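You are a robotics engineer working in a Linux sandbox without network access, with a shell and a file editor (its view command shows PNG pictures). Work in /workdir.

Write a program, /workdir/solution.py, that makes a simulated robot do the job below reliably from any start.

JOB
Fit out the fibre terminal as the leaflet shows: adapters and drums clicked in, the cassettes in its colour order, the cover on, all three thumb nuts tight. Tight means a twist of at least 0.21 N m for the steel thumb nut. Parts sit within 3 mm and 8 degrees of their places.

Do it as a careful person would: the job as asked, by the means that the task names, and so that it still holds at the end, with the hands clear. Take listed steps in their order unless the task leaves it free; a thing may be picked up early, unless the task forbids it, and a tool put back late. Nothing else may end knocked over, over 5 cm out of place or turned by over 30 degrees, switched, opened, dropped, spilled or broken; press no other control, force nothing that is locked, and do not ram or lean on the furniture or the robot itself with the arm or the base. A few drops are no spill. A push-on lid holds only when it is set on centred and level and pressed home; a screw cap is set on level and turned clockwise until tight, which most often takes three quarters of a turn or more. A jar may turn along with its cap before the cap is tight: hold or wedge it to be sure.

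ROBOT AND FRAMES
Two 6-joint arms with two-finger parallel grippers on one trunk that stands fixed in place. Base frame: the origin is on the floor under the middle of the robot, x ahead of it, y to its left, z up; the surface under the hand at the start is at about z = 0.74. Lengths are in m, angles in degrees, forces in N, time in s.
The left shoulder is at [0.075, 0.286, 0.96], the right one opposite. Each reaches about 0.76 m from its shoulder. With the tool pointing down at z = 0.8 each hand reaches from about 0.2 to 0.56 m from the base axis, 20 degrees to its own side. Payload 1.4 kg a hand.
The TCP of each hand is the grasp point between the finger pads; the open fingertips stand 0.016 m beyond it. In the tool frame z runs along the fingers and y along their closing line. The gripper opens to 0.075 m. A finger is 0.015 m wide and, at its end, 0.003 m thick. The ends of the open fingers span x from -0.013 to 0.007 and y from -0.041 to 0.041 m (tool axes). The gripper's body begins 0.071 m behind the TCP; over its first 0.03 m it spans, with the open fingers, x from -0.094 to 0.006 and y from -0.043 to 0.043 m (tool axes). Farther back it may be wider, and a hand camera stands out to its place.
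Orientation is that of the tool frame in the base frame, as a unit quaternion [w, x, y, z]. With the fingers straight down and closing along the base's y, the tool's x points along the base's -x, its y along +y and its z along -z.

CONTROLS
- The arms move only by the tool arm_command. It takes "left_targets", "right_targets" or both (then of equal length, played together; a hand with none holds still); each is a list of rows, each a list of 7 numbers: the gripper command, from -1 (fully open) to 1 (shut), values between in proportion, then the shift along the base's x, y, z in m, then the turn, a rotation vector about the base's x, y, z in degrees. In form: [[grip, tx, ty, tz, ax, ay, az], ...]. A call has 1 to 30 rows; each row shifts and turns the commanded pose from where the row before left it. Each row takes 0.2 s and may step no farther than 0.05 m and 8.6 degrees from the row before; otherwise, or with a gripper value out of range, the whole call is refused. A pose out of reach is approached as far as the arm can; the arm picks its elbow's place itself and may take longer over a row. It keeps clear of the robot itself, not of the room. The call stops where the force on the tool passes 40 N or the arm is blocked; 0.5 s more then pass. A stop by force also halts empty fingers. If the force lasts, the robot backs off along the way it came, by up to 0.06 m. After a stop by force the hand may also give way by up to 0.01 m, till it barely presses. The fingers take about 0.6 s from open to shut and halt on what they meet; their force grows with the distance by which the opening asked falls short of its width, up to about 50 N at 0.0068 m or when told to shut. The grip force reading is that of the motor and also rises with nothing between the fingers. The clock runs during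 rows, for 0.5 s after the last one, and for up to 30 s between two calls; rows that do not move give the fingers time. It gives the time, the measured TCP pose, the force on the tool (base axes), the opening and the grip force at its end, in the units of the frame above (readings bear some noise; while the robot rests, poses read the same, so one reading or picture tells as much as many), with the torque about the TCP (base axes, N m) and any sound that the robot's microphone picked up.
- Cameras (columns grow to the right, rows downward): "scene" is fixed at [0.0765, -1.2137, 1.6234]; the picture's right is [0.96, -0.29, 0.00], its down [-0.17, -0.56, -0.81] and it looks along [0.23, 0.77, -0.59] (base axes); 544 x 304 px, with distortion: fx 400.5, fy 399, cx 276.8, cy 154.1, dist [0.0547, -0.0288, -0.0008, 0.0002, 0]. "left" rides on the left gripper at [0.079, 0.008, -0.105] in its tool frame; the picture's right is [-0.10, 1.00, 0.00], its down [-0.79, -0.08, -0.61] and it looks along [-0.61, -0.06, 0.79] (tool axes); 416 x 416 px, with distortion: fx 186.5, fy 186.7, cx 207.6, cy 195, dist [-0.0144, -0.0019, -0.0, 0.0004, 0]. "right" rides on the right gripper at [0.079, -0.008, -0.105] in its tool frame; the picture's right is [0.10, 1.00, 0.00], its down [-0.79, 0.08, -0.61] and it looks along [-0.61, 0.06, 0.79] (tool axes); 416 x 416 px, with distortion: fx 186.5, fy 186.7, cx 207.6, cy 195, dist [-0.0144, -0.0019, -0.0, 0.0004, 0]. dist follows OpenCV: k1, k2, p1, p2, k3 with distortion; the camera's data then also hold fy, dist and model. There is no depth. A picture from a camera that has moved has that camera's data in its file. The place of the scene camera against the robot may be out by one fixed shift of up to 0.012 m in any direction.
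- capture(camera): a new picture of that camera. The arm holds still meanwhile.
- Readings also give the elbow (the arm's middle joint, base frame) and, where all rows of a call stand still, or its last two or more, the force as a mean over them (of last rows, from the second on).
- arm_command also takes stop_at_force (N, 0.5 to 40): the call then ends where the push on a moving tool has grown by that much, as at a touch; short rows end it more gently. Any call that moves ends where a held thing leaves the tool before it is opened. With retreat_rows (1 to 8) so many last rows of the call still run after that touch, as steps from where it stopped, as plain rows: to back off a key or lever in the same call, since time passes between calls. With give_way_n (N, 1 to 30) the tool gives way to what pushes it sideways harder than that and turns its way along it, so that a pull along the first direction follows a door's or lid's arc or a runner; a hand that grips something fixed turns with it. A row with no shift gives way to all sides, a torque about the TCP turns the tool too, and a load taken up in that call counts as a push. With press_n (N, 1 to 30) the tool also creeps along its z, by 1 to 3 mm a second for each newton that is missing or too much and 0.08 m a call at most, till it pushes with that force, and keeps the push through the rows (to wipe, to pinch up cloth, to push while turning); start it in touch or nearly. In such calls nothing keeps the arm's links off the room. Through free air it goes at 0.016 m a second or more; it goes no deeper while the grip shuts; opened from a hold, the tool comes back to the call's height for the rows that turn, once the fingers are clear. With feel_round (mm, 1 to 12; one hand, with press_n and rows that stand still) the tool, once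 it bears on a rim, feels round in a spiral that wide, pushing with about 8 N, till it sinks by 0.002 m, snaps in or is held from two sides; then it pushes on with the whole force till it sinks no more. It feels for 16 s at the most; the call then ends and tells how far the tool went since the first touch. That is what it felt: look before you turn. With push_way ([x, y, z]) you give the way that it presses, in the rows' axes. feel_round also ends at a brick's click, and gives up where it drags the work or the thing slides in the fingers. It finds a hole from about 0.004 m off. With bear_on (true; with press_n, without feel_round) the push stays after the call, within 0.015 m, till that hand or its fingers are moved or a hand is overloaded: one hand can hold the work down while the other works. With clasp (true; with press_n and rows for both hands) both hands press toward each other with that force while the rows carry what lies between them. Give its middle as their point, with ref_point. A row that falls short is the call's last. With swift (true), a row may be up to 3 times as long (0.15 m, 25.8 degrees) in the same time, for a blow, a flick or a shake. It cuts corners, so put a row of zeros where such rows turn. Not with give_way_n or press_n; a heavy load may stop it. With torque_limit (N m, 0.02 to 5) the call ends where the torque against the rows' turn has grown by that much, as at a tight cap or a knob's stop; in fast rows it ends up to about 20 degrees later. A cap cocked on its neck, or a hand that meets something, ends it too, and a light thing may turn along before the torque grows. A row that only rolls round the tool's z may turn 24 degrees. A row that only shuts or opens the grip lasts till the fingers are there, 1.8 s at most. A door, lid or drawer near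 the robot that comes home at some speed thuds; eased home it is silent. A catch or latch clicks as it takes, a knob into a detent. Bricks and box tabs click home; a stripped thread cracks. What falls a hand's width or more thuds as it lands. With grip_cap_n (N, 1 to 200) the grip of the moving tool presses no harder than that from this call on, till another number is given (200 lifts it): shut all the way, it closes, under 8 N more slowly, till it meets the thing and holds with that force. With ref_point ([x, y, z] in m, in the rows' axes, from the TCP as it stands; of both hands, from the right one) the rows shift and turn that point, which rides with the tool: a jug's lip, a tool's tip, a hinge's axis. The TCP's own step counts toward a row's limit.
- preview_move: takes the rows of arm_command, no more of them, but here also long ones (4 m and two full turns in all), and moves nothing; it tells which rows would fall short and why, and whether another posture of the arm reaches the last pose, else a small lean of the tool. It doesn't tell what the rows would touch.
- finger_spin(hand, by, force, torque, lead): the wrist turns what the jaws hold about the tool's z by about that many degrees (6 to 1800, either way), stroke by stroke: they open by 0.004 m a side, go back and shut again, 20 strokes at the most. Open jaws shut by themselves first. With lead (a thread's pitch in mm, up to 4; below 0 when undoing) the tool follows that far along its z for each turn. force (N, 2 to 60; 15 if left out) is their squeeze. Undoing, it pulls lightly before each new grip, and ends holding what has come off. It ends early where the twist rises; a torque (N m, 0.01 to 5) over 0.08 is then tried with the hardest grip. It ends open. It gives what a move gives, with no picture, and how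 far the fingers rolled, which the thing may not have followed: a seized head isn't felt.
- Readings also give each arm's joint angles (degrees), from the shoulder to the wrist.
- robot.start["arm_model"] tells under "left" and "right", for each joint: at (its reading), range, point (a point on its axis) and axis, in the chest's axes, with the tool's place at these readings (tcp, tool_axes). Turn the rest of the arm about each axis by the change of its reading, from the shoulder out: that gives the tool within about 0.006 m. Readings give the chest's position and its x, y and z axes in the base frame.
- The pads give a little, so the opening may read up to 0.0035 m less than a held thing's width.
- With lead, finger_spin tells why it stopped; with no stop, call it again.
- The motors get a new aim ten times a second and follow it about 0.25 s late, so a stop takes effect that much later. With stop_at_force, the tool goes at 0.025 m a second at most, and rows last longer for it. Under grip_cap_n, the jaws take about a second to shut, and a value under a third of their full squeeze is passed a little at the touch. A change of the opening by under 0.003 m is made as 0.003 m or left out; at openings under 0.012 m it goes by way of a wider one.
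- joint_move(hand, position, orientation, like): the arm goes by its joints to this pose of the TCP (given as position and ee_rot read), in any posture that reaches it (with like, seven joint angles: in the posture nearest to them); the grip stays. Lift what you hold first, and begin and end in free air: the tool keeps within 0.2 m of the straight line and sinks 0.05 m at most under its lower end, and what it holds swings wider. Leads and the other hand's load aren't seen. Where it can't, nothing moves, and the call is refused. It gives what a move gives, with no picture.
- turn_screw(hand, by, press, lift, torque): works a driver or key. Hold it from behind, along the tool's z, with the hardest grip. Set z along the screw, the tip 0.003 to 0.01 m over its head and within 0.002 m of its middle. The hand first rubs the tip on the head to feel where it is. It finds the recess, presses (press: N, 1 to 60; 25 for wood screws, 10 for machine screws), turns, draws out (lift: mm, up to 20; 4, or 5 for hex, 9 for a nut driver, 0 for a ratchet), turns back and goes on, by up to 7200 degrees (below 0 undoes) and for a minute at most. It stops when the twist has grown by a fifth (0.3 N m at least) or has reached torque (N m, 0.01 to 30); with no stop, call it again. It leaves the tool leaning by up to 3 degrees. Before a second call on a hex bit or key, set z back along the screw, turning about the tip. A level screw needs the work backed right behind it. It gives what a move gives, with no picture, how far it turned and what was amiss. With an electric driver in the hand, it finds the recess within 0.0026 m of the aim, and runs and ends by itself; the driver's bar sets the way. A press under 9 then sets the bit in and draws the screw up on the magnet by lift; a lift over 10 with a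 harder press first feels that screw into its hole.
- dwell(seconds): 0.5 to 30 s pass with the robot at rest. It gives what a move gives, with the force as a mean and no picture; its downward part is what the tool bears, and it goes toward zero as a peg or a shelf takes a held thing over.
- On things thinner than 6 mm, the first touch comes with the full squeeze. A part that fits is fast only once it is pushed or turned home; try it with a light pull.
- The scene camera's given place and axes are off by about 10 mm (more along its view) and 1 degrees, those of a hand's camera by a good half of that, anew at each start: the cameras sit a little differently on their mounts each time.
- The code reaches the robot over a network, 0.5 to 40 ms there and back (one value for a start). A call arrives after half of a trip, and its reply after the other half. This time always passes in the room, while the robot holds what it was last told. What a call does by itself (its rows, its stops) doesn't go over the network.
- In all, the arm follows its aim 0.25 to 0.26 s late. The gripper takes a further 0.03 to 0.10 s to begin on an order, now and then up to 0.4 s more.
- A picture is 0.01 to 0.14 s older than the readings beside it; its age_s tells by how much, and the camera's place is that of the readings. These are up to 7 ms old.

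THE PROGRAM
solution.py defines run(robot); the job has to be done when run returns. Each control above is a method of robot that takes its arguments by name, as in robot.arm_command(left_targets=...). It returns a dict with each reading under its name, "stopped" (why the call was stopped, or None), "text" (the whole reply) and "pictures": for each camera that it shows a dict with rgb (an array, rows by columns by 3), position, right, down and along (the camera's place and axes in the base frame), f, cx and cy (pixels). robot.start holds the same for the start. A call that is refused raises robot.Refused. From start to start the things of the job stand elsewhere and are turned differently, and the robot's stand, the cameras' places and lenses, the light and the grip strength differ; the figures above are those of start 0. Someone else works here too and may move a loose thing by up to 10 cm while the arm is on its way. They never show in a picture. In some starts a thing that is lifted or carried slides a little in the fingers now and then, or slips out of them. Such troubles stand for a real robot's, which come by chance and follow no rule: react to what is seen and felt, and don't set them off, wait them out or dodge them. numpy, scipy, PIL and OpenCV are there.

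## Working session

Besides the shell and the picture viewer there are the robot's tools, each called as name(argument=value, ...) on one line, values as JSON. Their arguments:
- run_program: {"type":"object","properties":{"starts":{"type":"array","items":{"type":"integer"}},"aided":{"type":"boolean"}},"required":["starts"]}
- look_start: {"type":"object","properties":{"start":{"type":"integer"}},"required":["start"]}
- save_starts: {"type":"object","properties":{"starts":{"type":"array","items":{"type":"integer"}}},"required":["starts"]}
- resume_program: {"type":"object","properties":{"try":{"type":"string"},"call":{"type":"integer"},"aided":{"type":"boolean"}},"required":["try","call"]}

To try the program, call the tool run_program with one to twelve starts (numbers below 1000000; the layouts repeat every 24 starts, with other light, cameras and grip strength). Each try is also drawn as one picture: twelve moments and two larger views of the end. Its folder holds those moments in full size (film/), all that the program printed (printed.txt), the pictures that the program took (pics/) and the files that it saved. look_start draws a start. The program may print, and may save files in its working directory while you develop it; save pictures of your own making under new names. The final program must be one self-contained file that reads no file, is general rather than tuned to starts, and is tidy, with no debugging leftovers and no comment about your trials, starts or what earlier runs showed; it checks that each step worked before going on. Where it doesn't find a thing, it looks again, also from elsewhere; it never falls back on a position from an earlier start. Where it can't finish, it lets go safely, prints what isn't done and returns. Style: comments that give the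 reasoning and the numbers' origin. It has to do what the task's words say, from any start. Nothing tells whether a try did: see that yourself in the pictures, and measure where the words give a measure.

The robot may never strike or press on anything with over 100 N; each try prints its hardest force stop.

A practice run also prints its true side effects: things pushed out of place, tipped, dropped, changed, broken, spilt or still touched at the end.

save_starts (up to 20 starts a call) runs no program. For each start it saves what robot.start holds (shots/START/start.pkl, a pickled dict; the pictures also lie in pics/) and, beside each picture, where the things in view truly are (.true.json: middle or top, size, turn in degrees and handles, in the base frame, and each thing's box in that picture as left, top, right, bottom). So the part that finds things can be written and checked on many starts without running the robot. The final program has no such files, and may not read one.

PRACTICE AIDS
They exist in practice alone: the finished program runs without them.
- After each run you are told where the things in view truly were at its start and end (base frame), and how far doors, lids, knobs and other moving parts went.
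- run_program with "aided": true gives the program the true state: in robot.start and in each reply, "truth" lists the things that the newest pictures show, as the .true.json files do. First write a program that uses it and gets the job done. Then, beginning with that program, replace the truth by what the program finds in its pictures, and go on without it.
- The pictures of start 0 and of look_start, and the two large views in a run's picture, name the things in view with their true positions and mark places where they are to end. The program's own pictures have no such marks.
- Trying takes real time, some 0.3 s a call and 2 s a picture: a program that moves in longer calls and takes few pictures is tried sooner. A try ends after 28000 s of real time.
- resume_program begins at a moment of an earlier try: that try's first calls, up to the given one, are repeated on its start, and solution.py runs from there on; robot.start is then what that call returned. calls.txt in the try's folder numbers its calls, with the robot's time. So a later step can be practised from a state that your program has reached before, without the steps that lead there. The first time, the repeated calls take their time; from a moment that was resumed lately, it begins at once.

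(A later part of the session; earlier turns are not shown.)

```bash
cd /workdir; cat src/d_vision.py
```

```text
# ---------------------------------------------------------------- pictures

# Spreads (mm, radians) of what is known about a pose before a picture is fitted.
UNKNOWN = np.array([50, 50, 50, 0.3, 0.3, 0.3])
STANDING = np.array([50, 50, 1.0, 0.004, 0.004, 1.0])


class Shot:
    """One picture of a hand camera, with the state of its arm."""

    def __init__(self, picture, arm):
        self.rgb = np.ascontiguousarray(picture["rgb"])
        self.size = np.array(self.rgb.shape[1::-1])
        self.focal = np.array([picture["f"], picture["fy"]])
        self.centre = np.array([picture["cx"], picture["cy"]])
        self.lens = np.array(picture["dist"], float)
        self.arm, self.q, self.opening = arm, arm.q.copy(), arm.opening
        self.refresh()

    def refresh(self):
        """Work out the camera's place anew, from what is now known about the arm."""
        self.tool = self.arm.true_pose(self.q)
        self.pose = self.tool @ self.arm.mount
        self._fingers = self._grain = self._image = self._colours = None

    @property
    def image(self):
        if self._image is None:
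            self._image = cv2.GaussianBlur(self.rgb.astype(np.float32), (0, 0), 0.6)
        return self._image

    @property
    def fingers(self):
        """Mask of the pixels that the hand itself takes up."""
        if self._fingers is None:
            mask = np.zeros(self.rgb.shape[:2], np.uint8)
            for piece in hand_pieces(self.opening):
                corners = np.clip(self.pixels(apply(self.tool, piece)), -2000, 2000)
                cv2.fillConvexPoly(mask, cv2.convexHull((corners * 8).astype(np.int32)), 1, shift=3)
            self._fingers = cv2.dilate(mask, np.ones((3, 3))) > 0
        return self._fingers

    @property
    def grain(self):
        """Edge normals as complex numbers of twice their angle, of size near 1 at a clear edge."""
        if self._grain is None:
            gx, gy = (cv2.Sobel(self.image, -1, *d, scale=1 / 8) for d in ((1, 0), (0, 1)))
            xx, yy, xy = (cv2.GaussianBlur(g.mean(2), (0, 0), 0.5) for g in (gx * gx, gy * gy, gx * gy))
            faint = 4.0  # grey levels a pixel; the grain of a bare surface stays below it
            self._grain = (xx - yy + 2j * xy) / (xx + yy + faint ** 2) * ~self.fingers
        return self._grain

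    @property
    def colours(self):
        """Masks of the colours, judged against the blue of the table to undo cast and exposure.

        The limits part the clusters that the parts' pixels form, from full glare to shade.
        """
        if self._colours is None:
            light = np.log(self.image + 10)
            ground = patch(np.arange(300, 760, 8), span(560, 8), 0)
            ground = ground[self.shows(ground) & (np.linalg.norm(ground - self.pose[:3, 3], axis=1) < 2 * self.pose[2, 3])]
            u, v = self.pixels(ground).astype(int).T
            r, g, b = light[v, u].T
            table = light[v, u][(b - r > 0.07) & (b - r < 0.4) & (abs(2 * g - r - b - 0.07) < 0.1) & (g > 4.5)]
            if len(table) > 150:
                self.arm.table_colour = np.median(table[table[:, 1] >= np.percentile(table[:, 1], 40)], 0)
            r, g, b = np.moveaxis(light - self.arm.table_colour, -1, 0)
            cool, lime, bright = b - r, g - (r + b) / 2, (r + g + b) / 3
            green, warm = (lime > 0.13 + 0.3 * np.maximum(cool, 0)) & (cool > -0.38), cool <= -0.38
            yellow = warm & (lime > -0.04 + 0.12 * (cool + 0.4) ** 2) & (bright > 0.25 + 0.7 * cool)
            blue = (cool > 0) & ((lime < 0.12 * cool - 0.05) | (cool > 0.5)) & ~green
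            plain = ~green & ~blue & ~warm
            self._colours = dict(
                green=green, blue=blue, yellow=yellow, orange=warm & ~yellow & (bright > 0.1 + 0.5 * cool),
                brown=warm & ~yellow & (bright <= 0.1 + 0.5 * cool) & (cool < -0.45),
                black=plain & (bright < -0.55), pale=plain & (cool < -0.09) & (bright >= -0.55),
                table=plain & (cool > -0.07) & (bright > -0.4))
        return self._colours

    def pixels(self, points):
        local = (points - self.pose[:3, 3]) @ self.pose[:3, :3]
        depth = np.maximum(local[..., 2], 1.0)
        x, y = local[..., 0] / depth, local[..., 1] / depth
        r = np.minimum(x * x + y * y, 4)
        k1, k2, p1, p2 = self.lens[:4]
        gain = 1 + k1 * r + k2 * r * r
        u = x * gain + 2 * p1 * x * y + p2 * (r + 2 * x * x)
        v = y * gain + 2 * p2 * x * y + p1 * (r + 2 * y * y)
        return np.stack([u, v], -1) * self.focal + self.centre

    def plan_view(self, xs, ys, z):
        """The picture laid on a level grid, and where the grid is in free view."""
        points = np.stack(np.broadcast_arrays(xs[:, None], ys, z), -1)
        return self.sample(self.pixels(points)), self.shows(points)

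    def sample(self, uv, image=None):
        return cv2.remap(self.image if image is None else image, uv.astype(np.float32), None,
                         cv2.INTER_CUBIC, borderMode=cv2.BORDER_REPLICATE)

    def shows(self, points, others=()):
        """Which points are in the picture and hidden neither by the hand nor by other things."""
        uv = self.pixels(points)
        seen = (uv > 2).all(-1) & (uv < self.size - 3).all(-1)
        u, v = np.rint(uv[seen]).astype(int).T
        seen[seen] = ~self.fingers[v, u]
        for shape, pose in others:
            back = inverse(pose)
            seen[seen] = ~shape.hides(apply(back, self.pose[:3, 3]), apply(back, points[seen]), 0.3)
        return seen

    def visible(self, shape, pose, others=()):
        edges = shape.edges(apply(inverse(pose), self.pose[:3, 3]))
        seen = self.shows(apply(pose, edges[0]), others)
        return [part[seen] for part in edges]

    def normals(self, pose, points, ways):
        """Pixels of edge points, the edges' normals there, and pixels per mm along them."""
        uv = self.pixels(apply(pose, points))
        along = self.pixels(apply(pose, points + ways)) - uv
        scale = np.linalg.norm(along, axis=-1) + 1e-9
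        return uv, along[..., ::-1] * [-1, 1] / scale[..., None], scale

    def measure(self, pose, points, ways, runs, radius):
        """For each edge point: how far the picture's edge lies off it (pixels), the weight
        of that finding, and how the point moves across its edge with a step of the pose."""
        uv, normal, scale = self.normals(pose, points, ways)
        offsets = span(radius + 0.5, 0.5)
        profile = self.sample(uv[:, None] + normal[:, None] * offsets[:, None])
        slope, offsets = profile[:, 2:] - profile[:, :-2], offsets[1:-1]
        # Averaging with the neighbours on the same edge brings out faint edges.
        joined = (runs[1:] == runs[:-1]).astype(np.float32)
        total = slope.copy()
        total[1:] += slope[:-1] * joined[:, None, None]
        total[:-1] += slope[1:] * joined[:, None, None]
        g = np.sqrt((total ** 2).mean(2)) / (1 + np.r_[0, joined] + np.r_[joined, 0])[:, None]
        peak = (g[:, 1:-1] >= g[:, :-2]) & (g[:, 1:-1] > np.maximum(g[:, 2:], 2))
        appeal = peak * np.sqrt(g[:, 1:-1]) * np.exp(-0.5 * (offsets[1:-1] / (0.6 * radius)) ** 2)
        best, row, found = appeal.argmax(1) + 1, np.arange(len(g)), peak.any(1)
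        a, b, c = g[row, best - 1], g[row, best], g[row, best + 1]
        off = found * (offsets[best] + 0.25 * (a - c) / np.minimum(a - 2 * b + c, -1e-6))
        weight = found * np.minimum(b / 20, 1) * np.minimum(scale, 1)
        relative = inverse(self.pose) @ pose
        local = apply(relative, points)
        pull = normal * self.focal / local[:, 2:]
        pull = np.c_[pull, -(pull * local[:, :2]).sum(1) / local[:, 2]] @ relative[:3, :3]
        return off, weight, np.c_[pull, np.cross(points, pull)]

    def fit(self, shape, pose, spread, radii=(3, 2, 2, 1.5), others=(), anchor=None):
        """The pose near the given one that lays the shape's edges on the picture's, and the
        share of its edge points that then lie within 0.8 pixel of one."""
        anchor = pose if anchor is None else anchor
        prior = np.diag(np.asarray(spread, float) ** -2)
        for i, radius in enumerate(radii):
            if i % 3 == 0:
                edges = self.visible(shape, pose, others)
            if len(edges[0]) < 12:
                return pose, 0.0
            off, weight, J = self.measure(pose, *edges, radius)
            step, back = np.zeros(6), prior @ step_to(pose, anchor)
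            for width in (0.6, 0.25, 0.2, 0.2):
                w = weight / (1 + ((off - J @ step) / (radius * width)) ** 2) ** 1.5
                step = np.linalg.solve(J.T @ (J * w[:, None]) + prior, J.T @ (w * off) + back)
            pose = nudged(pose, step)
        return pose, float(np.mean((abs(off - J @ step) < 0.8) & (weight > 0)))

    def scan(self, shape, poses, others=(), most=160):
        """How well the shape's edges agree with the picture at each of many similar poses."""
        points, ways, _ = self.visible(shape, poses[len(poses) // 2], others)
        if len(points) < 12:
            return np.zeros(len(poses))
        thinned = slice(None, None, len(points) // most + 1)
        uv, normal, _ = self.normals(poses, points[thinned], ways[thinned])
        u, v = np.moveaxis(np.clip(np.rint(uv), 0, self.size - 1).astype(int), -1, 0)
        return (self.grain[v, u] * (normal[..., 0] - 1j * normal[..., 1]) ** 2).real.mean(-1)

    def search(self, shape, poses, spread, others=(), tries=3, radii=(3, 2, 2, 1.5)):
        """Fit from the most promising of many poses; the best result and its share of edges."""
        scores = self.scan(shape, poses, others)
        corners = self.pixels(apply(poses, [shape.low, shape.high])).reshape(len(poses), -1)
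        results = []
        for _ in range(tries):
            i = scores.argmax()
            results.append(self.fit(shape, poses[i], spread, radii, others))
            scores[abs(corners - corners[i]).max(1) < 3] = -1
        return max(results, key=lambda result: result[1])


def find_housing(shot):
    """The housing's pose in a picture from above, or None.

    It is sought as a pale, colourless oblong on the blue table; the fit of its
    inner ribs and pins then tells it from the leaflet and shows how it is turned.
    """
    pitch = 6
    xs, ys = np.arange(200, 900, pitch), np.arange(-500, 500, pitch)
    view, seen = shot.plan_view(xs, ys, 15)
    blueness = (view[..., 2] - view[..., 0]) / (view.mean(-1) + 10)
    table = np.percentile(blueness[seen], 75)
    pale = np.where((blueness < table / 3) & (view.min(-1) > 90), 1, -1).astype(np.float32) * seen
    range_ = np.hypot(xs[:, None] - shot.pose[0, 3], ys - shot.pose[1, 3])
    found = []
    x, y = np.meshgrid(span(190, pitch), span(190, pitch), indexing="ij")
    for yaw in np.arange(0, 180, 6) * DEG:
        local = np.stack([x, y, 0 * x], -1) @ rot(2, yaw)
        beyond = np.maximum(abs(local[..., 0]) - HALF_X, abs(local[..., 1]) - HALF_Y)
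        kernel = (beyond < 0) - 1.5 * ((beyond > 5) & (beyond < 25))
        score = cv2.filter2D(pale, -1, kernel.astype(np.float32), borderType=cv2.BORDER_CONSTANT)
        score[(range_ > 1.3 * shot.pose[2, 3]) | (xs[:, None] > 740)] = 0
        i, j = np.unravel_index(score.argmax(), score.shape)
        found.append((score[i, j], xs[i], ys[j], yaw))
    _, x, y, yaw = max(found)
    results = [refind_housing(shot, flat(x, y, yaw + quarter * 90 * DEG), 25, tries=2) for quarter in range(4)]
    # Before calibration the table may seem tipped by 6 degrees and 25 mm too high or low.
    doubts = [sign * size * np.eye(6)[i] for i, size in ((2, 15), (3, 5 * DEG), (4, 5 * DEG)) for sign in (1, -1)]
    for doubt, (pose, _) in itertools.product(doubts, list(results)):
        if max(share for _, share in results) < 0.75:
            results.append(refind_housing(shot, slid_along_view(shot, pose, doubt), 10, tries=1))
    pose, share = max(results, key=lambda result: result[1])
    DEV.fit(shot, 'housing', pose, share, 'find')  #dbg
    return pose if share > 0.7 else None


def slid_along_view(shot, pose, step):
    """The pose after a step, put back on its line of sight."""
    eye, changed = shot.pose[:3, 3], nudged(pose, step)
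    sight = pose[:3, 3] - eye
    return frame(eye + sight * (changed[2, 3] - eye[2]) / sight[2], changed[:3, :3])


def refind_housing(shot, guess, reach, others=(), tries=3):
    """Fit the housing within reach (mm) and reach / 4 degrees of a guess, however it is tipped."""
    x, y, yaw = mesh(span(reach, 2.5), span(reach, 2.5), span(reach / 4, 1.5) * DEG)
    return shot.search(HOUSING.shape, guess @ flat(x, y, yaw), UNKNOWN, others, tries, (6, 5, 4, 3, 2, 2, 1.5))


def paint_match(shot, kind, poses, others=()):
    """How well the kind's colours lie at each pose, up to 1, and whether it would be in view.

    Its marks should show their colours, and a border round the first should not.
    """
    def share(colour, points):
        seen = shot.shows(points, others)
        u, v = np.moveaxis(np.rint(shot.pixels(points) * seen[..., None]).astype(int), -1, 0)
        return (shot.colours[colour][v, u] & seen).sum(1) / np.maximum(seen.sum(1), 1), seen.mean(1)

    colour, points = kind.marks[0]
    middle, half = points.mean(0), np.ptp(points, axis=0) / 2 + 7
    ways = rot(2, np.arange(24) * 15 * DEG) @ [1, 0, 0]
    ways = ways if kind.round else ways / abs(ways).max(1, keepdims=True)
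    border, centre = apply(poses, middle + ways * half), apply(poses, [middle])
    # On the camera's side the part's flank shows, so there the border lies at its foot.
    facing = ((border - centre) * (shot.pose[:3, 3] - centre))[..., :2].sum(-1) > 0
    border[..., 2] -= facing * middle[2] * (kind is not COVER)
    shares, seen = np.array([share(colour, apply(poses, points)) for colour, points in kind.marks]).transpose(1, 0, 2)
    spill, border_seen = share(colour, border)
    return (shares[0] + shares.mean(0)) / 2 - spill, (seen.min(0) > 0.5) & (seen[0] > 0.8) & (border_seen > 0.6)


def spot(shot, kind, xs, ys, z, others=()):
    """Poses on a level grid (pitch 2 mm) where the picture shows the kind's colours, with their matches."""
    colour, points = kind.marks[0]
    middle = points.mean(0)
    size = np.sqrt(np.prod(np.ptp(points[:, :2], axis=0) + 4))
    grid = np.stack(np.broadcast_arrays(xs[:, None], ys, z + middle[2]), -1)
    mask = shot.sample(shot.pixels(grid), shot.colours[colour].astype(np.float32)) * shot.shows(grid)
    blobs = cv2.GaussianBlur(mask, (0, 0), size / 7) - 0.8 * cv2.GaussianBlur(mask, (0, 0), size / 3.5)
    peaks = np.argwhere((blobs == cv2.dilate(blobs, np.ones((9, 9)))) & (blobs > 0.22))
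    found = []
    for i, j in sorted(peaks, key=lambda peak: -blobs[tuple(peak)])[:kind.count + 6]:
        pose = flat(xs[i], ys[j], 0, z)
        turns = span(175, 10) if kind is COVER else span(85, 12)
        for reach, turns in ((max(6, size / 5), turns), (max(2, size / 15), span(9, 3))):
            x, y, yaw = mesh(span(reach, reach / 3), span(reach, reach / 3), [0] if kind.round else turns * DEG)
            poses = pose @ flat(x, y, yaw)
            match, seen = paint_match(shot, kind, poses @ frame(-middle * [1, 1, 0]))
            match = np.where(seen, match, -1) - 1e-3 * (np.hypot(x, y) / reach + abs(yaw))
            pose = poses[match.argmax()]
            if match.max() < 0.4:
                break
        pose = pose @ frame(-middle * [1, 1, 0])
        match, seen = paint_match(shot, kind, pose[None], others)
        if seen[0] and match[0] > 0.5:
            found.append((match[0], pose))
    return sorted(found, key=lambda pair: -pair[0])
```

```bash
cd /workdir; cat src/e_arm.py src/f_bench.py
```

```text
# -------------------------------------------------------------------- arms

STIFFNESS = np.array([80, 80, 80, 10, 10, 10]) * 1e3  # N mm a radian, from pressing on the table
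WIDEST = 75.0
SHUT = 0.0


class Arm:
    """One arm. Its true joint angles are the readings plus offsets that calibration finds."""

    def __init__(self, robot, name):
        self.robot, self.name, self.shoulder = robot, name, SHOULDERS[name]
        self.side = np.sign(self.shoulder[1])
        self.offsets = np.zeros(6)
        self.read(robot.start)
        picture = robot.start["pictures"][name]
        axes = Rotation.from_matrix(np.transpose([picture[k] for k in ("right", "down", "along")]))
        self.lean = np.zeros(3)
        self.bracket = inverse(self.tool) @ frame(np.multiply(picture["position"], 1e3) - TABLE, axes.as_matrix())
        self.aim, self.goal, self.asked = self.q, self.tool, WIDEST
        self.trim = np.zeros(3)  # shift of the aim that makes up for friction and sag
        self.weight = 0.0  # of what is held, in N
        self.thing = self.grip = None  # what is held, and its pose in the tool's axes
        self.heard = ""
        self.table_colour = np.log([160.0, 183, 190])  # as this camera last saw it
        self.in_step = True  # whether the robot's commanded pose is known to be self.aim

    def read(self, reply):
        """Take in the readings. The position has the finest steps, so it is trusted most."""
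        w, x, y, z = reply[self.name + "_ee_rot"]
        angles = np.delete(reply[self.name + "_joint angles"], 2) - [0, 0, 0, 0, 90, 0]
        angles = angles * DEG * [-self.side, 1, 1, 1, -self.side, -self.side]
        position = np.multiply(reply[self.name + "_position"], 1e3) - TABLE
        pose, J = forward(self.shoulder, angles)
        turn = rot_vector(Rotation.from_quat([x, y, z, w]).as_matrix() @ pose[:3, :3].T)
        scale = np.r_[[1 / 0.1] * 3, [1 / 0.0006] * 3]  # rounding of the readings: mm, radians
        A, b = J * scale[:, None], np.r_[position - pose[:3, 3], turn] * scale
        self.q = angles + np.linalg.solve(A.T @ A + np.eye(6) / 0.0006 ** 2, A.T @ b)
        self.opening = reply[self.name + "_grip_width"] * 1e3
        self.force = np.array(reply[self.name + "_contact_force"], float)

    def true_pose(self, q):
        return forward(self.shoulder, q + self.offsets)[0]

    @property
    def mount(self):
        """The camera's pose in the tool's axes; a lean about the fingertips keeps them where they are seen."""
        return nudged(TIP, np.r_[0, 0, 0, self.lean]) @ inverse(TIP) @ self.bracket

    @property
    def tool(self):
        return self.true_pose(self.q)

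    def leeway(self, poses):
        """Degrees by which the joints stay inside their working range at these poses.

        The range ends 3 degrees before each stop, and 12 before a straight elbow,
        where the arm could no longer correct its reach.
        """
        q, short = backward(self.shoulder, poses)
        read = q - self.offsets
        stops = np.minimum(read - RANGES[:, 0], RANGES[:, 1] - read).min(-1) / DEG - 3
        elbow = (np.minimum(q[..., 2], read[..., 2]) - STRAIGHT_ELBOW) / DEG - 12
        return np.minimum(stops, elbow - np.maximum(short, 0))

    def aim_for(self, pose, push=(0, 0, 0)):
        """The reading to ask for so that the tool comes to the pose and pushes with that force."""
        q = backward(self.shoulder, moved(pose, self.trim))[0]
        force = np.add(push, self.weight * UP)
        aim = q - self.offsets + forward(self.shoulder, q)[1][:3].T @ force / STIFFNESS
        aim[2] = max(aim[2], STRAIGHT_ELBOW + 6 * DEG)
        return np.clip(aim, RANGES[:, 0] + DEG, RANGES[:, 1] - DEG)

    def take_in(self, reply):
        self.read(reply)
        self.heard += " ".join(line for line in reply["text"].splitlines() if line.startswith("heard"))
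        if reply["stopped"]:
            self.aim, self.goal, self.trim, self.in_step = self.q, self.tool, np.zeros(3), False
            raise Trouble(f"the {self.name} arm {reply['stopped']}")

    def play(self, aims, opening=None, stride=45, **options):
        """Go through the aims by the joints, in rows of at most stride mm, 8 degrees, and 11 at a joint."""
        self.asked = self.asked if opening is None else min(opening, WIDEST)
        rows, last = [], forward(self.shoulder, self.aim)[0]
        for aim in aims:
            for count in itertools.count(int(abs(aim - self.aim).max() / (11 * DEG)) + 1):
                poses = [last] + [forward(self.shoulder, q)[0] for q in np.linspace(self.aim, aim, count + 1)[1:]]
                steps = np.array([np.r_[b[:3, 3] - a[:3, 3], rot_vector(b[:3, :3] @ a[:3, :3].T) / DEG]
                                  for a, b in zip(poses, poses[1:])])
                if (np.linalg.norm(steps.reshape(-1, 2, 3), axis=2) <= [stride, 8.2]).all():
                    break
            rows += [[1 - 2 * self.asked / WIDEST, *(s[:3] / 1e3), *s[3:]] for s in steps]
            self.aim, last = aim, poses[-1]
        for i in range(0, len(rows), 30):
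            targets = {self.name + "_targets": np.array(rows[i:i + 30]).tolist()}
            self.take_in(self.robot.arm_command(**targets, **options))

    def line(self, goal, push=(0, 0, 0), stride=25, **options):
        """Move in a straight line, ending with the given push."""
        step = step_to(self.goal, goal)
        count = int(max(np.linalg.norm(step[:3]) / stride, np.linalg.norm(step[3:]) / (7 * DEG))) + 1
        shares = np.arange(1, count + 1) / count
        aims = [self.aim_for(between(self.goal, goal, s), np.multiply(push, s)) for s in shares]
        self.goal = goal
        self.play(aims, **options)

    def cross(self, goal, height, opening=None):
        """Go straight up to the height, across by the joints, and straight down to the goal."""
        def column(pose):
            rise = max(height - pose[2, 3], 0)
            return [raised(pose, z) for z in np.linspace(0, rise, int(np.ceil(rise / 35)) + 1)]

        up, down = column(self.goal), column(goal)[::-1]
        if not self.in_step:
            self.play([self.aim_for(pose) for pose in up])
            self.fall_in()
            up = up[-1:]
        a, b = (backward(self.shoulder, pose)[0] for pose in (up[-1], down[0]))
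        count = int(max(apart(up[-1], down[0]) / 80, abs(b - a).max() / (30 * DEG))) + 1
        across = [forward(self.shoulder, q)[0] for q in np.linspace(a, b, count + 1)[1:-1]]
        self.goal, self.trim = goal, np.zeros(3)
        self.play([self.aim_for(pose) for pose in up[1:] + [column(p)[-1] for p in across] + down + [goal]], opening)

    def fall_in(self):
        """A stop leaves the commanded pose unknown; a joint move to the present aim sets it anew."""
        pose = forward(self.shoulder, self.aim)[0]
        x, y, z, w = Rotation.from_matrix(pose[:3, :3]).as_quat()
        position = ((pose[:3, 3] + TABLE) / 1e3).tolist()
        self.take_in(self.robot.joint_move(hand=self.name, position=position, orientation=[w, x, y, z]))
        self.in_step = True

    def overhang(self):
        """How much farther than the fingers the held part may reach down."""
        return 0 if self.thing is None else max(10, self.thing.kind.tip + 0.1 * self.thing.kind.shape.radius)

    def settle(self, goal, within=(1.0, 1.0, 2.0), tries=4, **options):
        """Move to a pose in free air and correct the aim till the readings agree with it."""
        for _ in range(tries):
            self.line(goal, **options)
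            miss = goal[:3, 3] - self.tool[:3, 3]
            if (abs(miss) < within).all():
                break
            self.trim = self.trim + 0.7 * np.clip(miss, -8, 8)

    def jaws(self, opening, **options):
        self.play([self.aim], opening, **options)

    def look(self):
        picture = self.robot.capture(camera=self.name)["pictures"][self.name]
        shot = Shot(picture, self)
        DEV.shot(shot)  #dbg
        return shot

    def find_fingers(self, shots):
        """Set the camera's place on its mount by the outlines of the open fingers.

        It may be 20 mm off, mostly along the view. The fingers are darker than
        nearly anything behind them, so only clear edges count.
        """
        def outline(opening):
            corners = [(FINGER_OUTLINE + [0, opening / 2, 0]) * [1, side, 1] for side in (-1, 1)]
            return Shape(lines=[pair for c in corners for pair in zip(c, c[1:])], spacing=1)

        views = [(shot, outline(shot.opening)) for shot in shots]
        shifts = np.transpose(mesh(span(9, 1), span(9, 1), span(22, 2))) @ self.mount[:3, :3].T
        scores = 0
        for shot, shape in views[:4]:
            shot.refresh()
            shot.fingers[:] = False
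            scores = scores + shot.scan(shape, shot.tool @ frame(shifts), most=60)
        shift = shifts[scores.argmax()]
        for radius in (3, 2, 1.5, 1.5):
            found = []
            for shot, shape in views:
                off, weight, J = shot.measure(shot.tool @ frame(shift), *shape.edges(self.mount[:3, 3]), radius)
                found.append(np.c_[J[:, :3], off, weight ** 2 / (1 + (off / (0.3 * radius)) ** 2)])
            J, off, weight = np.split(np.vstack(found), [3, 4], axis=1)
            shift = shift + np.linalg.solve(J.T @ (J * weight) + 0.01 * np.eye(3), J.T @ (weight * off)).ravel()
        self.bracket = moved(self.bracket, -shift)
        for shot in shots:
            shot.refresh()


# --------------------------------------------------------------- the bench

CROSSING = 125  # height of the TCP between places: the handle of the fitted cover is 90 high
TRUNK = Shape([(-60, 135, -380, 380, 0, 165)], spacing=200)  # the beam that carries the arms


class Thing:
    """A part, at a pose on the bench or on its seat in the housing."""

    def __init__(self, kind, pose):
        self.kind, self.pose, self.seat = kind, pose, None
        self.held = False


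class Bench:
    """What is known of the work place, and safe ways for the arms through it."""

    def __init__(self, robot):
        self.arms = [Arm(robot, name) for name in SHOULDERS]
        self.housing = Thing(HOUSING, flat(540, 0))  # only where to look first
        self.things = []
        self.fixtures = [(TRUNK, np.eye(4))]
        self.parked = set()

    def set_housing(self, pose):
        self.housing.pose = pose
        for thing in self.things:
            if thing.seat:
                thing.pose = pose @ thing.seat.pose

    def obstacles(self, *but):
        things = [t for t in [self.housing] + self.things if t not in but and not t.held]
        return [(t.kind.hull, t.pose) for t in things] + self.fixtures

    def screens(self, *but):
        """Things that may hide others from a camera."""
        return [(t.kind.shape, t.pose) for t in self.things if t not in but and t.kind is not COVER]

    def clearance(self, arm, poses, opening, obstacles):
        """The least room round the hand at each pose, beyond a margin (mm).

        The margin is 1.5 mm at the fingertips and grows by 0.04 of the distance
        from them, for a tool that leans two degrees more than it should.
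        """
        points = hand_points(opening, arm.mount)
        margin = 1.5 + 0.04 * np.linalg.norm(points - TIP[:3, 3], axis=1)
        world = apply(poses, points)
        room = np.where(points[:, 2] < 5, world[..., 2], np.inf)
        for shape, pose in obstacles:
            if len(poses) and apart(poses, pose).min() < shape.radius + 200:
                local = apply(inverse(pose), world)
                near = ((local > shape.low - 15) & (local < shape.high + 15)).all(-1)
                room[near] = np.minimum(room[near], shape.distance(local[near]))
        return np.minimum((room - margin).min(1), 8)

    def travel(self, arm, goal, opening=None):
        """Go straight up, across by the joints, and straight down to the goal."""
        for other in self.arms:
            if other is not arm:
                self.park(other)
        self.parked.discard(arm)
        arm.cross(goal, CROSSING + arm.overhang(), opening)

    def park(self, arm):
        if arm not in self.parked:
            arm.cross(frame([270, 420 * arm.side, 230], pointing(25 * DEG * arm.side, 0)), CROSSING + arm.overhang())
            self.parked.add(arm)

    def vantages(self, arm, target, distances, below=16, lowest=CROSSING):
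        """Poses that show the target from these distances, so many degrees from the tool's z,
        in the half of the picture that the fingers leave free; also their tilts and rolls."""
        heading = np.arctan2(*(target - arm.shoulder)[1::-1])
        yaw, tilt, roll, distance = mesh(heading + span(30, 30) * DEG, np.arange(0, 41, 8) * DEG,
                                         span(90, 30) * DEG, distances)
        R = pointing(yaw, tilt, roll)
        sight = arm.mount[:3, 3] + np.outer(distance, [-np.sin(below * DEG), 0, np.cos(below * DEG)])
        poses = frame(target - np.einsum("nij,nj->ni", R, sight), R)
        good = (arm.leeway(poses) > 0) & (poses[:, 2, 3] > lowest) & (poses[:, 1, 3] * arm.side > -170)
        good[good] = self.clearance(arm, raised(poses[good], -25), WIDEST, self.obstacles()) > 5
        return poses[good], tilt[good], roll[good]

    def look_at(self, arm, target, distance, turn=0.0):
        """A picture of the target from as steeply above as may be, with a roll near turn."""
        poses, tilt, roll = self.vantages(arm, np.asarray(target, float), np.multiply(distance, [1, 1.2, 1.5]))
        if not len(poses):
            raise Trouble(f"the {arm.name} camera cannot get a view")
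        far = np.linalg.norm(poses[:, :3, 3] - target, axis=1)
        self.travel(arm, poses[np.argmin(tilt / DEG + 0.25 * abs(roll - turn) / DEG + 0.15 * far)], WIDEST)
        return arm.look()

    def sight_housing(self, shot, reach=10):
        """The housing as this picture shows it near where it is expected, or None."""
        pose, share = refind_housing(shot, self.housing.pose, reach, self.screens())
        DEV.fit(shot, 'housing', pose, share)  #dbg
        return pose if share > 0.65 else None

    def seek_housing(self, arm):
        """Look for the housing from one place after another; the picture and its pose in it."""
        for dx, dy, turn in ((0, 0, 0), (0, 0, -60), (-70, 50, 30), (70, -50, -30), (-70, -70, 0), (70, 70, 60)):
            shot = self.look_at(arm, self.housing.pose[:3, 3] + [dx, dy, 0], 360, turn * DEG * arm.side)
            pose = self.sight_housing(shot, 25)
            pose = find_housing(shot) if pose is None else pose
            if pose is not None:
                self.set_housing(levelled(pose))
                return shot, pose
        raise Trouble("the housing is not to be seen")

    def calibrate(self):
        """Find each arm's joint offsets from views of the housing in very different postures."""
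        sightings = []
        for arm in self.arms:
            arm.find_fingers([Shot(arm.robot.start["pictures"][arm.name], arm)])
        for arm in self.arms:
            shot, pose = self.seek_housing(arm)
            own = [(shot, inverse(shot.pose) @ pose)]
            poses = self.vantages(arm, self.housing.pose[:3, 3], (270, 350))[0]
            angles = backward(arm.shoulder, poses)[0] * [3, 2, 2, 1.5, 1.5, 0.5]  # by their usual ranges
            chosen = [np.linalg.norm(angles - angles.mean(0), axis=1).argmax()]
            while len(chosen) < 7:
                chosen.append(np.linalg.norm(angles[:, None] - angles[chosen], axis=2).min(1).argmax())
            for i in sorted(chosen, key=lambda i: angles[i, 5] * arm.side):
                self.fit_arms(sightings + own)
                self.travel(arm, poses[i])
                shot = arm.look()
                pose = self.sight_housing(shot, 25)
                pose = find_housing(shot) if pose is None else pose
                if pose is not None:
                    own.append((shot, inverse(shot.pose) @ pose))
            arm.find_fingers([shot for shot, _ in own])
            sightings += own
        self.fit_arms(sightings)

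    def fit_arms(self, sightings):
        """Joint offsets, camera leans and the housing's place that best explain the sightings.

        A sighting is good to about 1 mm and 0.25 degrees; offsets are expected
        within 3 degrees, and a camera's lean about the fingertips within 0.4.
        """
        def unpack(x):
            for arm, part in zip(self.arms, x[3:].reshape(2, 9)):
                arm.offsets, arm.lean = part[:6], part[6:]
            return flat(*x[:3])

        def misses(x):
            housing = unpack(x)
            steps = [step_to(housing, shot.arm.true_pose(shot.q) @ shot.arm.mount @ seen) for shot, seen in sightings]
            steps = np.array(steps) / np.repeat([1, 0.25 * DEG], 3)
            steps /= (1 + (steps ** 2).mean(1, keepdims=True) / 9) ** 0.25
            return np.r_[steps.ravel(), x[3:] / np.tile(np.repeat([3, 0.4], [6, 3]) * DEG, 2)]

        x = np.concatenate([self.housing.pose[:2, 3], [yaw_of(self.housing.pose)]]
                           + [np.r_[arm.offsets, arm.lean] for arm in self.arms])
        result = least_squares(misses, x, x_scale=np.r_[100, 100, np.ones(19)], method="lm", xtol=1e-4, ftol=1e-3)
        self.set_housing(unpack(result.x))
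        DEV('fit_arms', len(sightings), result.x[:2], result.x[2:] / DEG, 'rms', np.sqrt((result.fun[:-18].reshape(-1, 6) ** 2).mean(0)))  #dbg
```

```bash
cd /workdir; cat build dev/devtools.py dev/rv.py dev/x2.py; sed -n 1,60p dev/x1.py
```

```text
#!/bin/bash
# dev/lib.py: all parts with the debug lines; final.py: without them
cd /workdir; (echo "import sys; sys.path.insert(0,'/workdir/dev'); from devtools import DEV"; cat src/[a-z]_*.py) > dev/lib.py
cat src/[a-z]_*.py | grep -v '#dbg' > final.py
import os, pickle, time, numpy as np, builtins
np.set_printoptions(precision=1,suppress=True,linewidth=190)
class Dev:
    def __init__(s): s.f=open('log.txt','w') if '/runs/' in os.getcwd() or os.path.exists('.link') else None; s.meta=[]; s.t0=time.time(); s.robot=None; s.truth=None; s.clock=0
    def __call__(s,*a):
        builtins.print(f'[{s.clock:.0f}s p{len(s.meta)-1}]',*[round(float(x),2) if isinstance(x,(float,np.floating)) else x for x in a],file=s.f,flush=True)
    def shot(s,shot):
        shot.index=len(s.meta); s.meta.append(dict(arm=shot.arm.name,q=shot.q,opening=shot.opening,focal=shot.focal,centre=shot.centre,lens=shot.lens,mount=shot.arm.mount,offsets=shot.arm.offsets,fits=[],time=s.clock))
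    def fit(s,shot,name,pose,share,tag=''):
        if hasattr(shot,'index') and s.meta: s.meta[shot.index]['fits'].append((name,np.linalg.inv(shot.pose)@pose,share,tag)); s.meta[shot.index].update(mount=shot.arm.mount,offsets=shot.arm.offsets)
    def watch(s,robot):
        class W:
            start=robot.start; Refused=robot.Refused
            def __getattr__(w,k):
                def f(**kw):
                    r=getattr(robot,k)(**kw); s.clock=r.get('time',s.clock); s.truth=r.get('truth',s.truth); s.last=r; return r
                return f
        s.truth=robot.start.get('truth'); return W()
    def save(s): pickle.dump(s.meta,open('meta.pkl','wb')); s('cpu',time.process_time(),'wall',time.time()-s.t0)
DEV=Dev()
"""run viewer: python rv.py 010_start8 18 19 ... [k=3] [crop=420] [raw=1]"""
from lib import *; from u import *; from ba2 import overlay
import sys,glob
KINDS={k.name:k for k in [HOUSING]+KINDS}
class FA:
    def __init__(s,m): s.name=m['arm']; s.shoulder=SHOULDERS[s.name]; s.q=m['q']; s.opening=m['opening']; s.mount=m['mount']; s.offsets=m['offsets']
    def true_pose(s,q): return forward(s.shoulder,q+s.offsets)[0]
_c={}
def meta(run):
    if run not in _c: _c[run]=(pickle.load(open(f'/workdir/runs/{run}/meta.pkl','rb')),sorted((f for f in glob.glob(f'/workdir/runs/{run}/pics/*t.png') if not os.path.basename(f).startswith('000_')),key=lambda f:int(os.path.basename(f).split('_')[0])))
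    return _c[run]
def shot(run,i):
    M,F=meta(run); m=M[i]; assert len(M)==len(F),(len(M),len(F))
    s=Shot(dict(rgb=cv2.imread(F[i])[...,::-1],f=m['focal'][0],fy=m['focal'][1],cx=m['centre'][0],cy=m['centre'][1],dist=m['lens']),FA(m))
    s.fits=[(n,s.pose@T,sh,tag) for n,T,sh,tag in m['fits']]; s.run,s.i=run,i; return s
def view(s,k=3,crop=420,raw=0,only=None):
    fits=[f for f in s.fits if f[0] in KINDS and (only is None or only in f[0])]; fits.sort(key=lambda f:f[0]=='housing')
    im=overlay(s,[(KINDS[n].shape,T) for n,T,*_ in fits],k,crop if crop<416*k else None,rad=0 if raw else .7)
    cv2.putText(im,f'{s.i} '+' '.join(f'{f[3]}:{f[2]:.2f}' for f in fits[:3]),(3,14),0,.45,(255,255,0),1,cv2.LINE_AA); return im
if __name__=='__main__':
    o=dict(a.split('=') for a in sys.argv if '=' in a); o={k:int(v) for k,v in o.items()}; n=o.pop('n',4); ims=[]
    for a in sys.argv[1:]:
        if '_' in a: run=a
        elif '=' not in a: ims.append(view(shot(run,int(a)),**o))
    save('a',grid(ims,n))
from lib import *
import pickle,traceback
from x1 import NAMES,six,merits,rel
def tl(t): return t['things'] if isinstance(t,dict) else t
def choose(b,thing,seat):
    best=(0,)
    for arm in b.arms:
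        for hold in thing.kind.holds:
            if thing.kind is NUT and hold.tilt: continue
            a=merits(b,arm,hold,thing.pose,20,b.obstacles(thing))
            if a.max()<=0: continue
            c=merits(b,arm,hold,b.housing.pose@seat.pose,seat.entry-seat.pose[2,3]+5,b.obstacles(thing),8)
            m=min(a.max(),c.max())*(1-abs(hold.tilt-10)/100)
            if m>best[0]: best=(m,arm,hold,hold.headings[a.argmax()],hold.headings[c.argmax()])
    return best
GRIP=np.array([3,.3,.3,.3*DEG,2*DEG,.5*DEG])
def see_grip(arm,shot,tag):
    k=arm.thing.kind; exp=shot.tool@arm.grip
    P,share=shot.search(k.shape,exp@flat(span(4,.7),0),GRIP,tries=2)
    DEV.fit(shot,k.name,P,share,tag); return P,share
def pick(b,arm,thing,hold,heading):
    k=thing.kind; op=min(75,hold.width+18)
    b.travel(arm,raised(thing.pose@flat(0,0,heading)@hold.pose,45+k.height-k.tip),op); shot=arm.look()
    x,y,w=mesh(span(16,1.3),span(16,1.3),[0] if k.round else span(3,1.5)*DEG)
    P,share=shot.search(k.shape,thing.pose@flat(x,y,w),STANDING,b.screens(thing)); DEV.fit(shot,k.name,P,share,'pick')
    DEV('seen',k.name,six(step_to(thing.pose,P)),share)
    if share>.4: thing.pose=levelled(P,thing.pose[2,3]) if not k.round else moved(thing.pose,(P[:3,3]-thing.pose[:3,3])*[1,1,0])
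    part=thing.pose@flat(0,0,heading); G=part@hold.pose
    arm.settle(raised(G,k.height-k.tip+4),(1.5,1.5,2.5),3); shot=arm.look()
    P,share=shot.fit(k.shape,part,STANDING,others=b.screens(thing)); DEV.fit(shot,k.name,P,share,'near'); DEV('near',six(step_to(part,P)),share)
    low=2 if thing.pose[2,3]>4 else 0; touch=k.tip==0 and not low
    arm.line(raised(G,-low),push=(0,0,-2.5 if touch else 0)); DEV('down',six(step_to(part,arm.tool@inverse(hold.pose))))
    arm.jaws(SHUT); DEV('shut',arm.opening,six(step_to(part,arm.tool@inverse(hold.pose))))
    arm.thing=thing; thing.held=True; arm.grip=inverse(arm.tool)@part; g0=inverse(hold.pose); e=step_to(g0,arm.grip); arm.grip=nudged(g0,e*[1,0,not touch,0,1,0])
    arm.weight=2.*(k is COVER)
    arm.line(raised(G,40)); shot=arm.look(); P,share=see_grip(arm,shot,'lift')
    DEV('grip',arm.opening,six(step_to(shot.tool@arm.grip,P)),share,arm.force,six(step_to(arm.goal,arm.tool)))
    if abs(arm.opening-hold.width)>6: raise Trouble('width')
    if share>.4: arm.grip=inverse(shot.tool)@P
def both(b,arm,seat,heading,tag,reach=5,rest=None):
    shot=arm.look(); P,s1=see_grip(arm,shot,tag)
    H,s2=refind_housing(shot,b.housing.pose,reach,b.screens(arm.thing)+[(arm.thing.kind.shape,P)],tries=2); DEV.fit(shot,'housing',H,s2,tag)
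    S=H@seat.pose@flat(0,0,heading)
    DEV(tag,'pic',six(step_to(S,P)),s1,s2,'slip',six(step_to(shot.tool@arm.grip,P)),'H',six(step_to(b.housing.pose,H)))
    if rest is not None and s2>.55:
        eye=apply(inverse(S),shot.pose[:3,3]); p=apply(inverse(S),P[:3,3])
        if abs(p[2]-rest)<3.5: P=frame(apply(S,eye+(p-eye)*(rest-eye[2])/(p[2]-eye[2])),P[:3,:3]); DEV('rested',six(step_to(S,P)))
    if s1>.4: arm.grip=inverse(shot.tool)@P
    if s2>.55: b.set_housing(H)
def extra(): return [l for l in DEV.last['text'].splitlines() if not l.startswith(('left','right','chest','time','stops so'))]
def relax(arm):
    try: arm.take_in(arm.robot.arm_command(**{arm.name+'_targets':[[1,0,0,-.006,0,0,0]]},stop_at_force=.5)); DEV('no stop'); arm.aim=arm.q; arm.goal=arm.tool; arm.fall_in()
    except Trouble: pass
def enter(b,arm,seat,h,tgt,up,method,rng):
    R=lambda: rel(b,arm,seat,h); Rs=(b.housing.pose@seat.pose@flat(0,0,h))[:3,:3]; inside=lambda: R()[2]<up-(3.5 if seat.kind is not NUT else 2.5); t0=DEV.clock; path=[R()[:3]]
    at=lambda off,z,f=(0,0,0): arm.aim_for(moved(raised(tgt(),z),Rs@np.r_[off,0]),Rs@np.array(f,float))
    if method=='feel':
        try: arm.play([arm.aim],press_n=8,feel_round=3,push_way=[0,0,-1])
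        except Trouble as e: DEV('stopped',e)
        DEV(extra(),arm.force); path.append(R()[:3]); ok=R()[2]<up-5; relax(arm); path.append(R()[:3])
    else:
        off=-.7*R()[:2]+enter.off
        for i in range(9 if method!='wig' else 4):
            if method=='peck': arm.play([at(off,up+4),at(off,up+4),at(off,up-2,(0,0,-3))]); off=off-.7*np.clip(R()[:2],-2,2)
            if method=='wig': a=np.arange(13)*np.pi/3*(-1)**i; f=(1.5+.6*i)*np.r_[np.ones(12),0]; arm.play([at((0,0),up-2,(g*np.cos(t),g*np.sin(t),-3)) for t,g in zip(a,f)])
            if method=='slide':
                d=-R()[:2]; d/=np.linalg.norm(d); g=1.2+.25*i; n=np.array([-d[1],d[0]]); arm.play([at((0,0),up-2,(*(g*d+s*n),-3)) for s in (1.2,-1.2,1.2,-1.2,0)])
            path.append(R()[:3])
            if inside(): break
        ok=inside(); arm.goal=raised(tgt(),up-2)
    DEV('ENTER',seat.kind.name,method,ok,DEV.clock-t0,*path,arm.heard); arm.heard=''; return ok
def insert(b,arm,seat,hold,h,rng):
    up=seat.entry-seat.pose[2,3]; k=seat.kind
    tgt=lambda: b.housing.pose@seat.pose@flat(0,0,h)@inverse(arm.grip)
    b.travel(arm,raised(tgt(),up+22)); both(b,arm,seat,h,'high',12)
    arm.settle(raised(tgt(),up+6),(1,1,2),2); both(b,arm,seat,h,'low',5)
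    methods=['peck','wig','slide']; rng.shuffle(methods); methods=methods[:2]+['feel']+['peck']*2; ok=False
    for i,method in enumerate(methods):
        if i>=3 and ok: break
        a=rng.uniform(0,7); enter.off=np.array([np.cos(a),np.sin(a)])*1.6*(i<3); Rs=(b.housing.pose@seat.pose@flat(0,0,h))[:3,:3]; off=Rs@np.r_[enter.off,0]
        if ok: arm.line(raised(tgt(),up+3),push=(0,0,2)); DEV('out',rel(b,arm,seat,h),arm.force)
        arm.settle(moved(raised(tgt(),up+5),off),(1,1,2),2); arm.line(moved(raised(tgt(),up-2),off),push=(0,0,-3)); r=rel(b,arm,seat,h); ok=r[2]<up-3.5
        DEV('LAND',k.name,ok,r,arm.heard); arm.heard=''
        if not ok: both(b,arm,seat,h,'land',2.5,up-.3); ok=enter(b,arm,seat,h,tgt,up,method,rng)
        if k is NUT and ok: break
    if k is NUT: return screw(b,arm,seat,hold,h,tgt,up)
    both(b,arm,seat,h,'in',2.5)
    for f in (3,8,14,19,24,28):
        if f>(28 if k in (SINGLE,TWIN,DRUM,GROMMET) else 14) or not ok: break
        arm.line(tgt(),push=(0,0,-f)); DEV('push',f,rel(b,arm,seat,h),arm.force,extra())
        if 'snap' in arm.heard and f>3: break
    if ok: both(b,arm,seat,h,'pushed',10); arm.line(tgt(),push=(0,0,-2)); both(b,arm,seat,h,'eased',10)
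    finish(b,arm,seat,hold,h,ok)
def finish(b,arm,seat,hold,h,ok):
    thing=arm.thing
    if not ok and thing.kind is not COVER: b.travel(arm,raised(arm.home,1)); 
    arm.weight=0; arm.jaws(min(75,hold.width+9)); thing.held=False; arm.thing=None; arm.line(raised(arm.goal,45))
    if not ok: return DEV('RESULT',thing.kind.name,'not entered')
    shot=arm.look(); H,s2=refind_housing(shot,b.housing.pose,7.5,b.screens(thing),tries=2); DEV.fit(shot,'housing',H,s2,'after')
    S=H@seat.pose@flat(0,0,h); P,s1=shot.search(thing.kind.shape,S@flat(0,0,0,span(6,1)+3),[.3,.3,5,.03,.03,.01],[(HOUSING.shape,H)]); DEV.fit(shot,thing.kind.name,P,s1,'after')
    DEV('RESULT',thing.kind.name,six(step_to(S,P)),s1,s2); thing.seat=seat; b.set_housing(levelled(H) if s2>.55 else b.housing.pose)
def screw(b,arm,seat,hold,h,tgt,up):
    T0=raised(tgt(),rel(b,arm,seat,h)[2]-1); axis=frame((T0@arm.grip)[:3,3]); turned=lambda a: axis@flat(0,0,-a)@inverse(axis)@T0
    q6=backward(arm.shoulder,T0)[0][5]; a=0; lo,hi=-100*DEG-q6,100*DEG-q6; total=0; done=False
    for stroke in range(7):
        while a<hi-5*DEG and not done:
            n=min(a+50*DEG,hi); q0=arm.q[5]; arm.play([arm.aim_for(turned(t),(0,0,-4)) for t in np.linspace(a,n,8)[1:]],torque_limit=.4) if 0 else None
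            try: arm.play([arm.aim_for(turned(t),(0,0,-4)) for t in np.linspace(a,n,8)[1:]],torque_limit=.3)
            except Trouble as e: DEV('stop',e); done=True
            a=n; total+=(arm.q[5]-q0)/DEG; DEV('turn',total,(arm.aim-arm.q)/DEG,rel(b,arm,seat,h)[:3],DEV.last[arm.name+'_moment'],arm.opening,extra())
        if done: break
        both(b,arm,seat,h,'turned',5) if stroke%2==0 else None
        arm.play([arm.aim_for(turned(a))]); arm.jaws(38); arm.play([arm.aim_for(turned(t)) for t in np.linspace(a,lo,20)[1:]]+[arm.aim_for(turned(lo))]); arm.jaws(SHUT); a=lo
    arm.goal=arm.tool; arm.look(); finish(b,arm,seat,hold,h,True)
def run(robot):
    robot=DEV.watch(robot); b=Bench(robot); rng=np.random.default_rng(int(abs(robot.start['left_contact_force'][0]*1e3+robot.start['right_contact_force'][1]*77)))
    try:
        tr={}
        def note():
            for t in tl(DEV.truth): tr[t['name'],tuple(np.round(t['centre'],2))]=t
        note(); b.calibrate(); n0=len(DEV.meta)
        for arm in b.arms[::-1]:
            for x,y in ((500,130),(340,130),(340,400),(500,400),(660,400),(660,130)): b.look_at(arm,[x,y*arm.side,0],330); note()
        pickle.dump((b.housing.pose,list(tr.values()),n0),open('survey.pkl','wb')); H=[t for t in tr.values() if 'housing' in t['name']][0]; off=b.housing.pose[:2,3]-np.array(H['centre'][:2])*1e3; DEV('things',len(tr),off)
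        b.things=[Thing(NAMES[t['name']],flat(*(np.array(t['centre'][:2])*1e3+off),t['yaw']*DEG,t['foot_top_z'][0]*1e3-740)) for t in tr.values() if t['name'] in NAMES and t['tilt']<3]
        st=leaflet_steps(); A=[st[0][0],st[1][0],st[2][0],st[3][0],st[0][2]]; B=[st[7][1],st[7][2],st[7][0],st[8][1],st[9][0],st[10][0],st[10][1]]
        import os; n=int(os.getcwd().split('start')[-1].split('/')[0]) if 'start' in os.getcwd() else rng.integers(2); done=set()
        for seat in (A+B if n in GROUP_A else B+A):
            if DEV.clock>330: break
            if seat.kind in done and seat.kind in (DRUM,NUT): continue
            cands=[(choose(b,t,seat),t) for t in b.things if t.kind is seat.kind and not t.seat]
            if not cands or max(c[0][0] for c in cands)<=0: DEV('skip',seat.kind.name); continue
            if seat.kind is CASSETTES[1] and not any(t.seat for t in b.things if t.kind is CASSETTES[0]): seat.pose[2,3]=FLOOR
            (m,arm,hold,h0,h1),thing=max(cands,key=lambda c:c[0][0]); DEV('====',seat.kind.name,arm.name,hold.tilt,m,h0/DEG,h1/DEG); done.add(seat.kind)
            try: pick(b,arm,thing,hold,h0); arm.home=thing.pose@flat(0,0,h0)@inverse(arm.grip); insert(b,arm,seat,hold,h1,rng)
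            except Trouble as e:
                DEV('TROUBLE',e); arm.jaws(min(75,hold.width+10)); arm.thing=None; arm.weight=0; b.things.remove(thing)
    except Exception: DEV(traceback.format_exc()); print('crash')
    DEV.save()
GROUP_A=[104,115,110,99,96,101]
from lib import *
import pickle,traceback
NAMES={'single adapter':SINGLE,'twin adapter':TWIN,'splitter cartridge':SPLITTER,'desiccant capsule':CAPSULE,'cable grommet':GROMMET,'clear cover':COVER,'slack drum':DRUM,'steel thumb nut':NUT,**{k.name.replace(' ',' splice '):k for k in CASSETTES}}
def true_things(truth):
    truth=truth['things'] if isinstance(truth,dict) else truth
    return [Thing(NAMES[t['name']],flat(t['centre'][0]*1e3,t['centre'][1]*1e3,t['yaw']*DEG,t['foot_top_z'][0]*1e3-740)) for t in truth if t['name'] in NAMES and t['tilt']<3]
def six(s): return np.r_[s[:3],s[3:]/DEG]
def merits(b,arm,hold,pose,rise,obst,gap=14):
    P=pose@hold.poses; m=np.minimum(arm.leeway(P),arm.leeway(raised(P,rise)))/2; ok=m>0
    if ok.any(): m[ok]=np.minimum(m[ok],b.clearance(arm,P[ok],min(75,hold.width+gap),obst))
    roll=abs(backward(arm.shoulder,P)[0][:,5])/DEG
    return np.where(m>0,np.minimum(m,3)+1-roll/200,m)
def choose(b,thing,seat):
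    best=(0,)
    for arm in b.arms:
        for hold in thing.kind.holds:
            if thing.kind is NUT and hold.tilt: continue
            a=merits(b,arm,hold,thing.pose,20,b.obstacles(thing))
            if a.max()<=0: continue
            c=merits(b,arm,hold,b.housing.pose@seat.pose,seat.entry-seat.pose[2,3]+5,b.obstacles(thing),8)
            m=min(a.max(),c.max())*(1-abs(hold.tilt-10)/100)
            if m>best[0]: best=(m,arm,hold,hold.headings[a.argmax()],hold.headings[c.argmax()])
    return best
GRIP=np.array([3,.3,1.5,.5*DEG,4*DEG,.5*DEG])
def see_grip(arm,shot,tag):
    k=arm.thing.kind; exp=shot.tool@arm.grip
    x,z=mesh(span(4,1),span(3,1.5))
    P,share=shot.search(k.shape,exp@flat(x,0,0,z),GRIP,tries=2)
    DEV.fit(shot,k.name,P,share,tag); return P,share
def pick(b,arm,thing,hold,heading):
    k=thing.kind; op=min(75,hold.width+18)
    b.travel(arm,raised(thing.pose@flat(0,0,heading)@hold.pose,45),op); shot=arm.look()
    x,y,w=mesh(span(10,1.25),span(10,1.25),[0] if k.round else span(9,3)*DEG)
    P,share=shot.search(k.shape,thing.pose@flat(x,y,w),STANDING,b.screens(thing)); DEV.fit(shot,k.name,P,share,'pick')
    DEV('seen',k.name,six(step_to(thing.pose,P)),share)
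    if share>.4: thing.pose=levelled(P,thing.pose[2,3]) if not k.round else moved(thing.pose,(P[:3,3]-thing.pose[:3,3])*[1,1,0])
    part=thing.pose@flat(0,0,heading); G=part@hold.pose
    arm.settle(raised(G,k.height-k.tip+4),(1.5,1.5,2.5),3); arm.look()
    low=2 if thing.pose[2,3]>4 else 0
    arm.line(raised(G,-low),push=(0,0,-2.5 if k.tip==0 and not low else 0)); DEV('down',six(step_to(part,arm.tool@inverse(hold.pose))))
    arm.jaws(SHUT); DEV('shut',arm.opening,six(step_to(part,arm.tool@inverse(hold.pose))))
    arm.thing=thing; thing.held=True; arm.grip=inverse(arm.tool)@part; g0=inverse(hold.pose); e=step_to(g0,arm.grip); arm.grip=nudged(g0,e*[1,0,1,0,1,0])
    arm.line(raised(G,40)); shot=arm.look(); P,share=see_grip(arm,shot,'lift')
    DEV('grip',arm.opening,six(step_to(shot.tool@arm.grip,P)),share)
    if abs(arm.opening-hold.width)>6: raise Trouble('width')
    if share>.4: arm.grip=inverse(shot.tool)@P
def both(b,arm,seat,heading,tag,reach=5):
    shot=arm.look(); P,s1=see_grip(arm,shot,tag)
    H,s2=refind_housing(shot,b.housing.pose,reach,b.screens(arm.thing)+[(arm.thing.kind.shape,P)],tries=1); DEV.fit(shot,'housing',H,s2,tag)
    S=H@seat.pose@flat(0,0,heading)
    DEV(tag,'pic',six(step_to(S,P)),s1,s2,'slip',six(step_to(shot.tool@arm.grip,P)),'H',six(step_to(b.housing.pose,H)))
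    return shot,P,H,s1,s2
def rel(b,arm,seat,heading): return six(step_to(b.housing.pose@seat.pose@flat(0,0,heading),arm.tool@arm.grip))
def approach(b,arm,seat,heading):
    up=seat.entry-seat.pose[2,3]
    tgt=lambda: b.housing.pose@seat.pose@flat(0,0,heading)@inverse(arm.grip)
    b.travel(arm,raised(tgt(),up+25))
    for tag in ('high','low'):
        shot,P,H,s1,s2=both(b,arm,seat,heading,tag,10 if tag=='high' else 2.5)
        if s1>.4: arm.grip=inverse(shot.tool)@P
```

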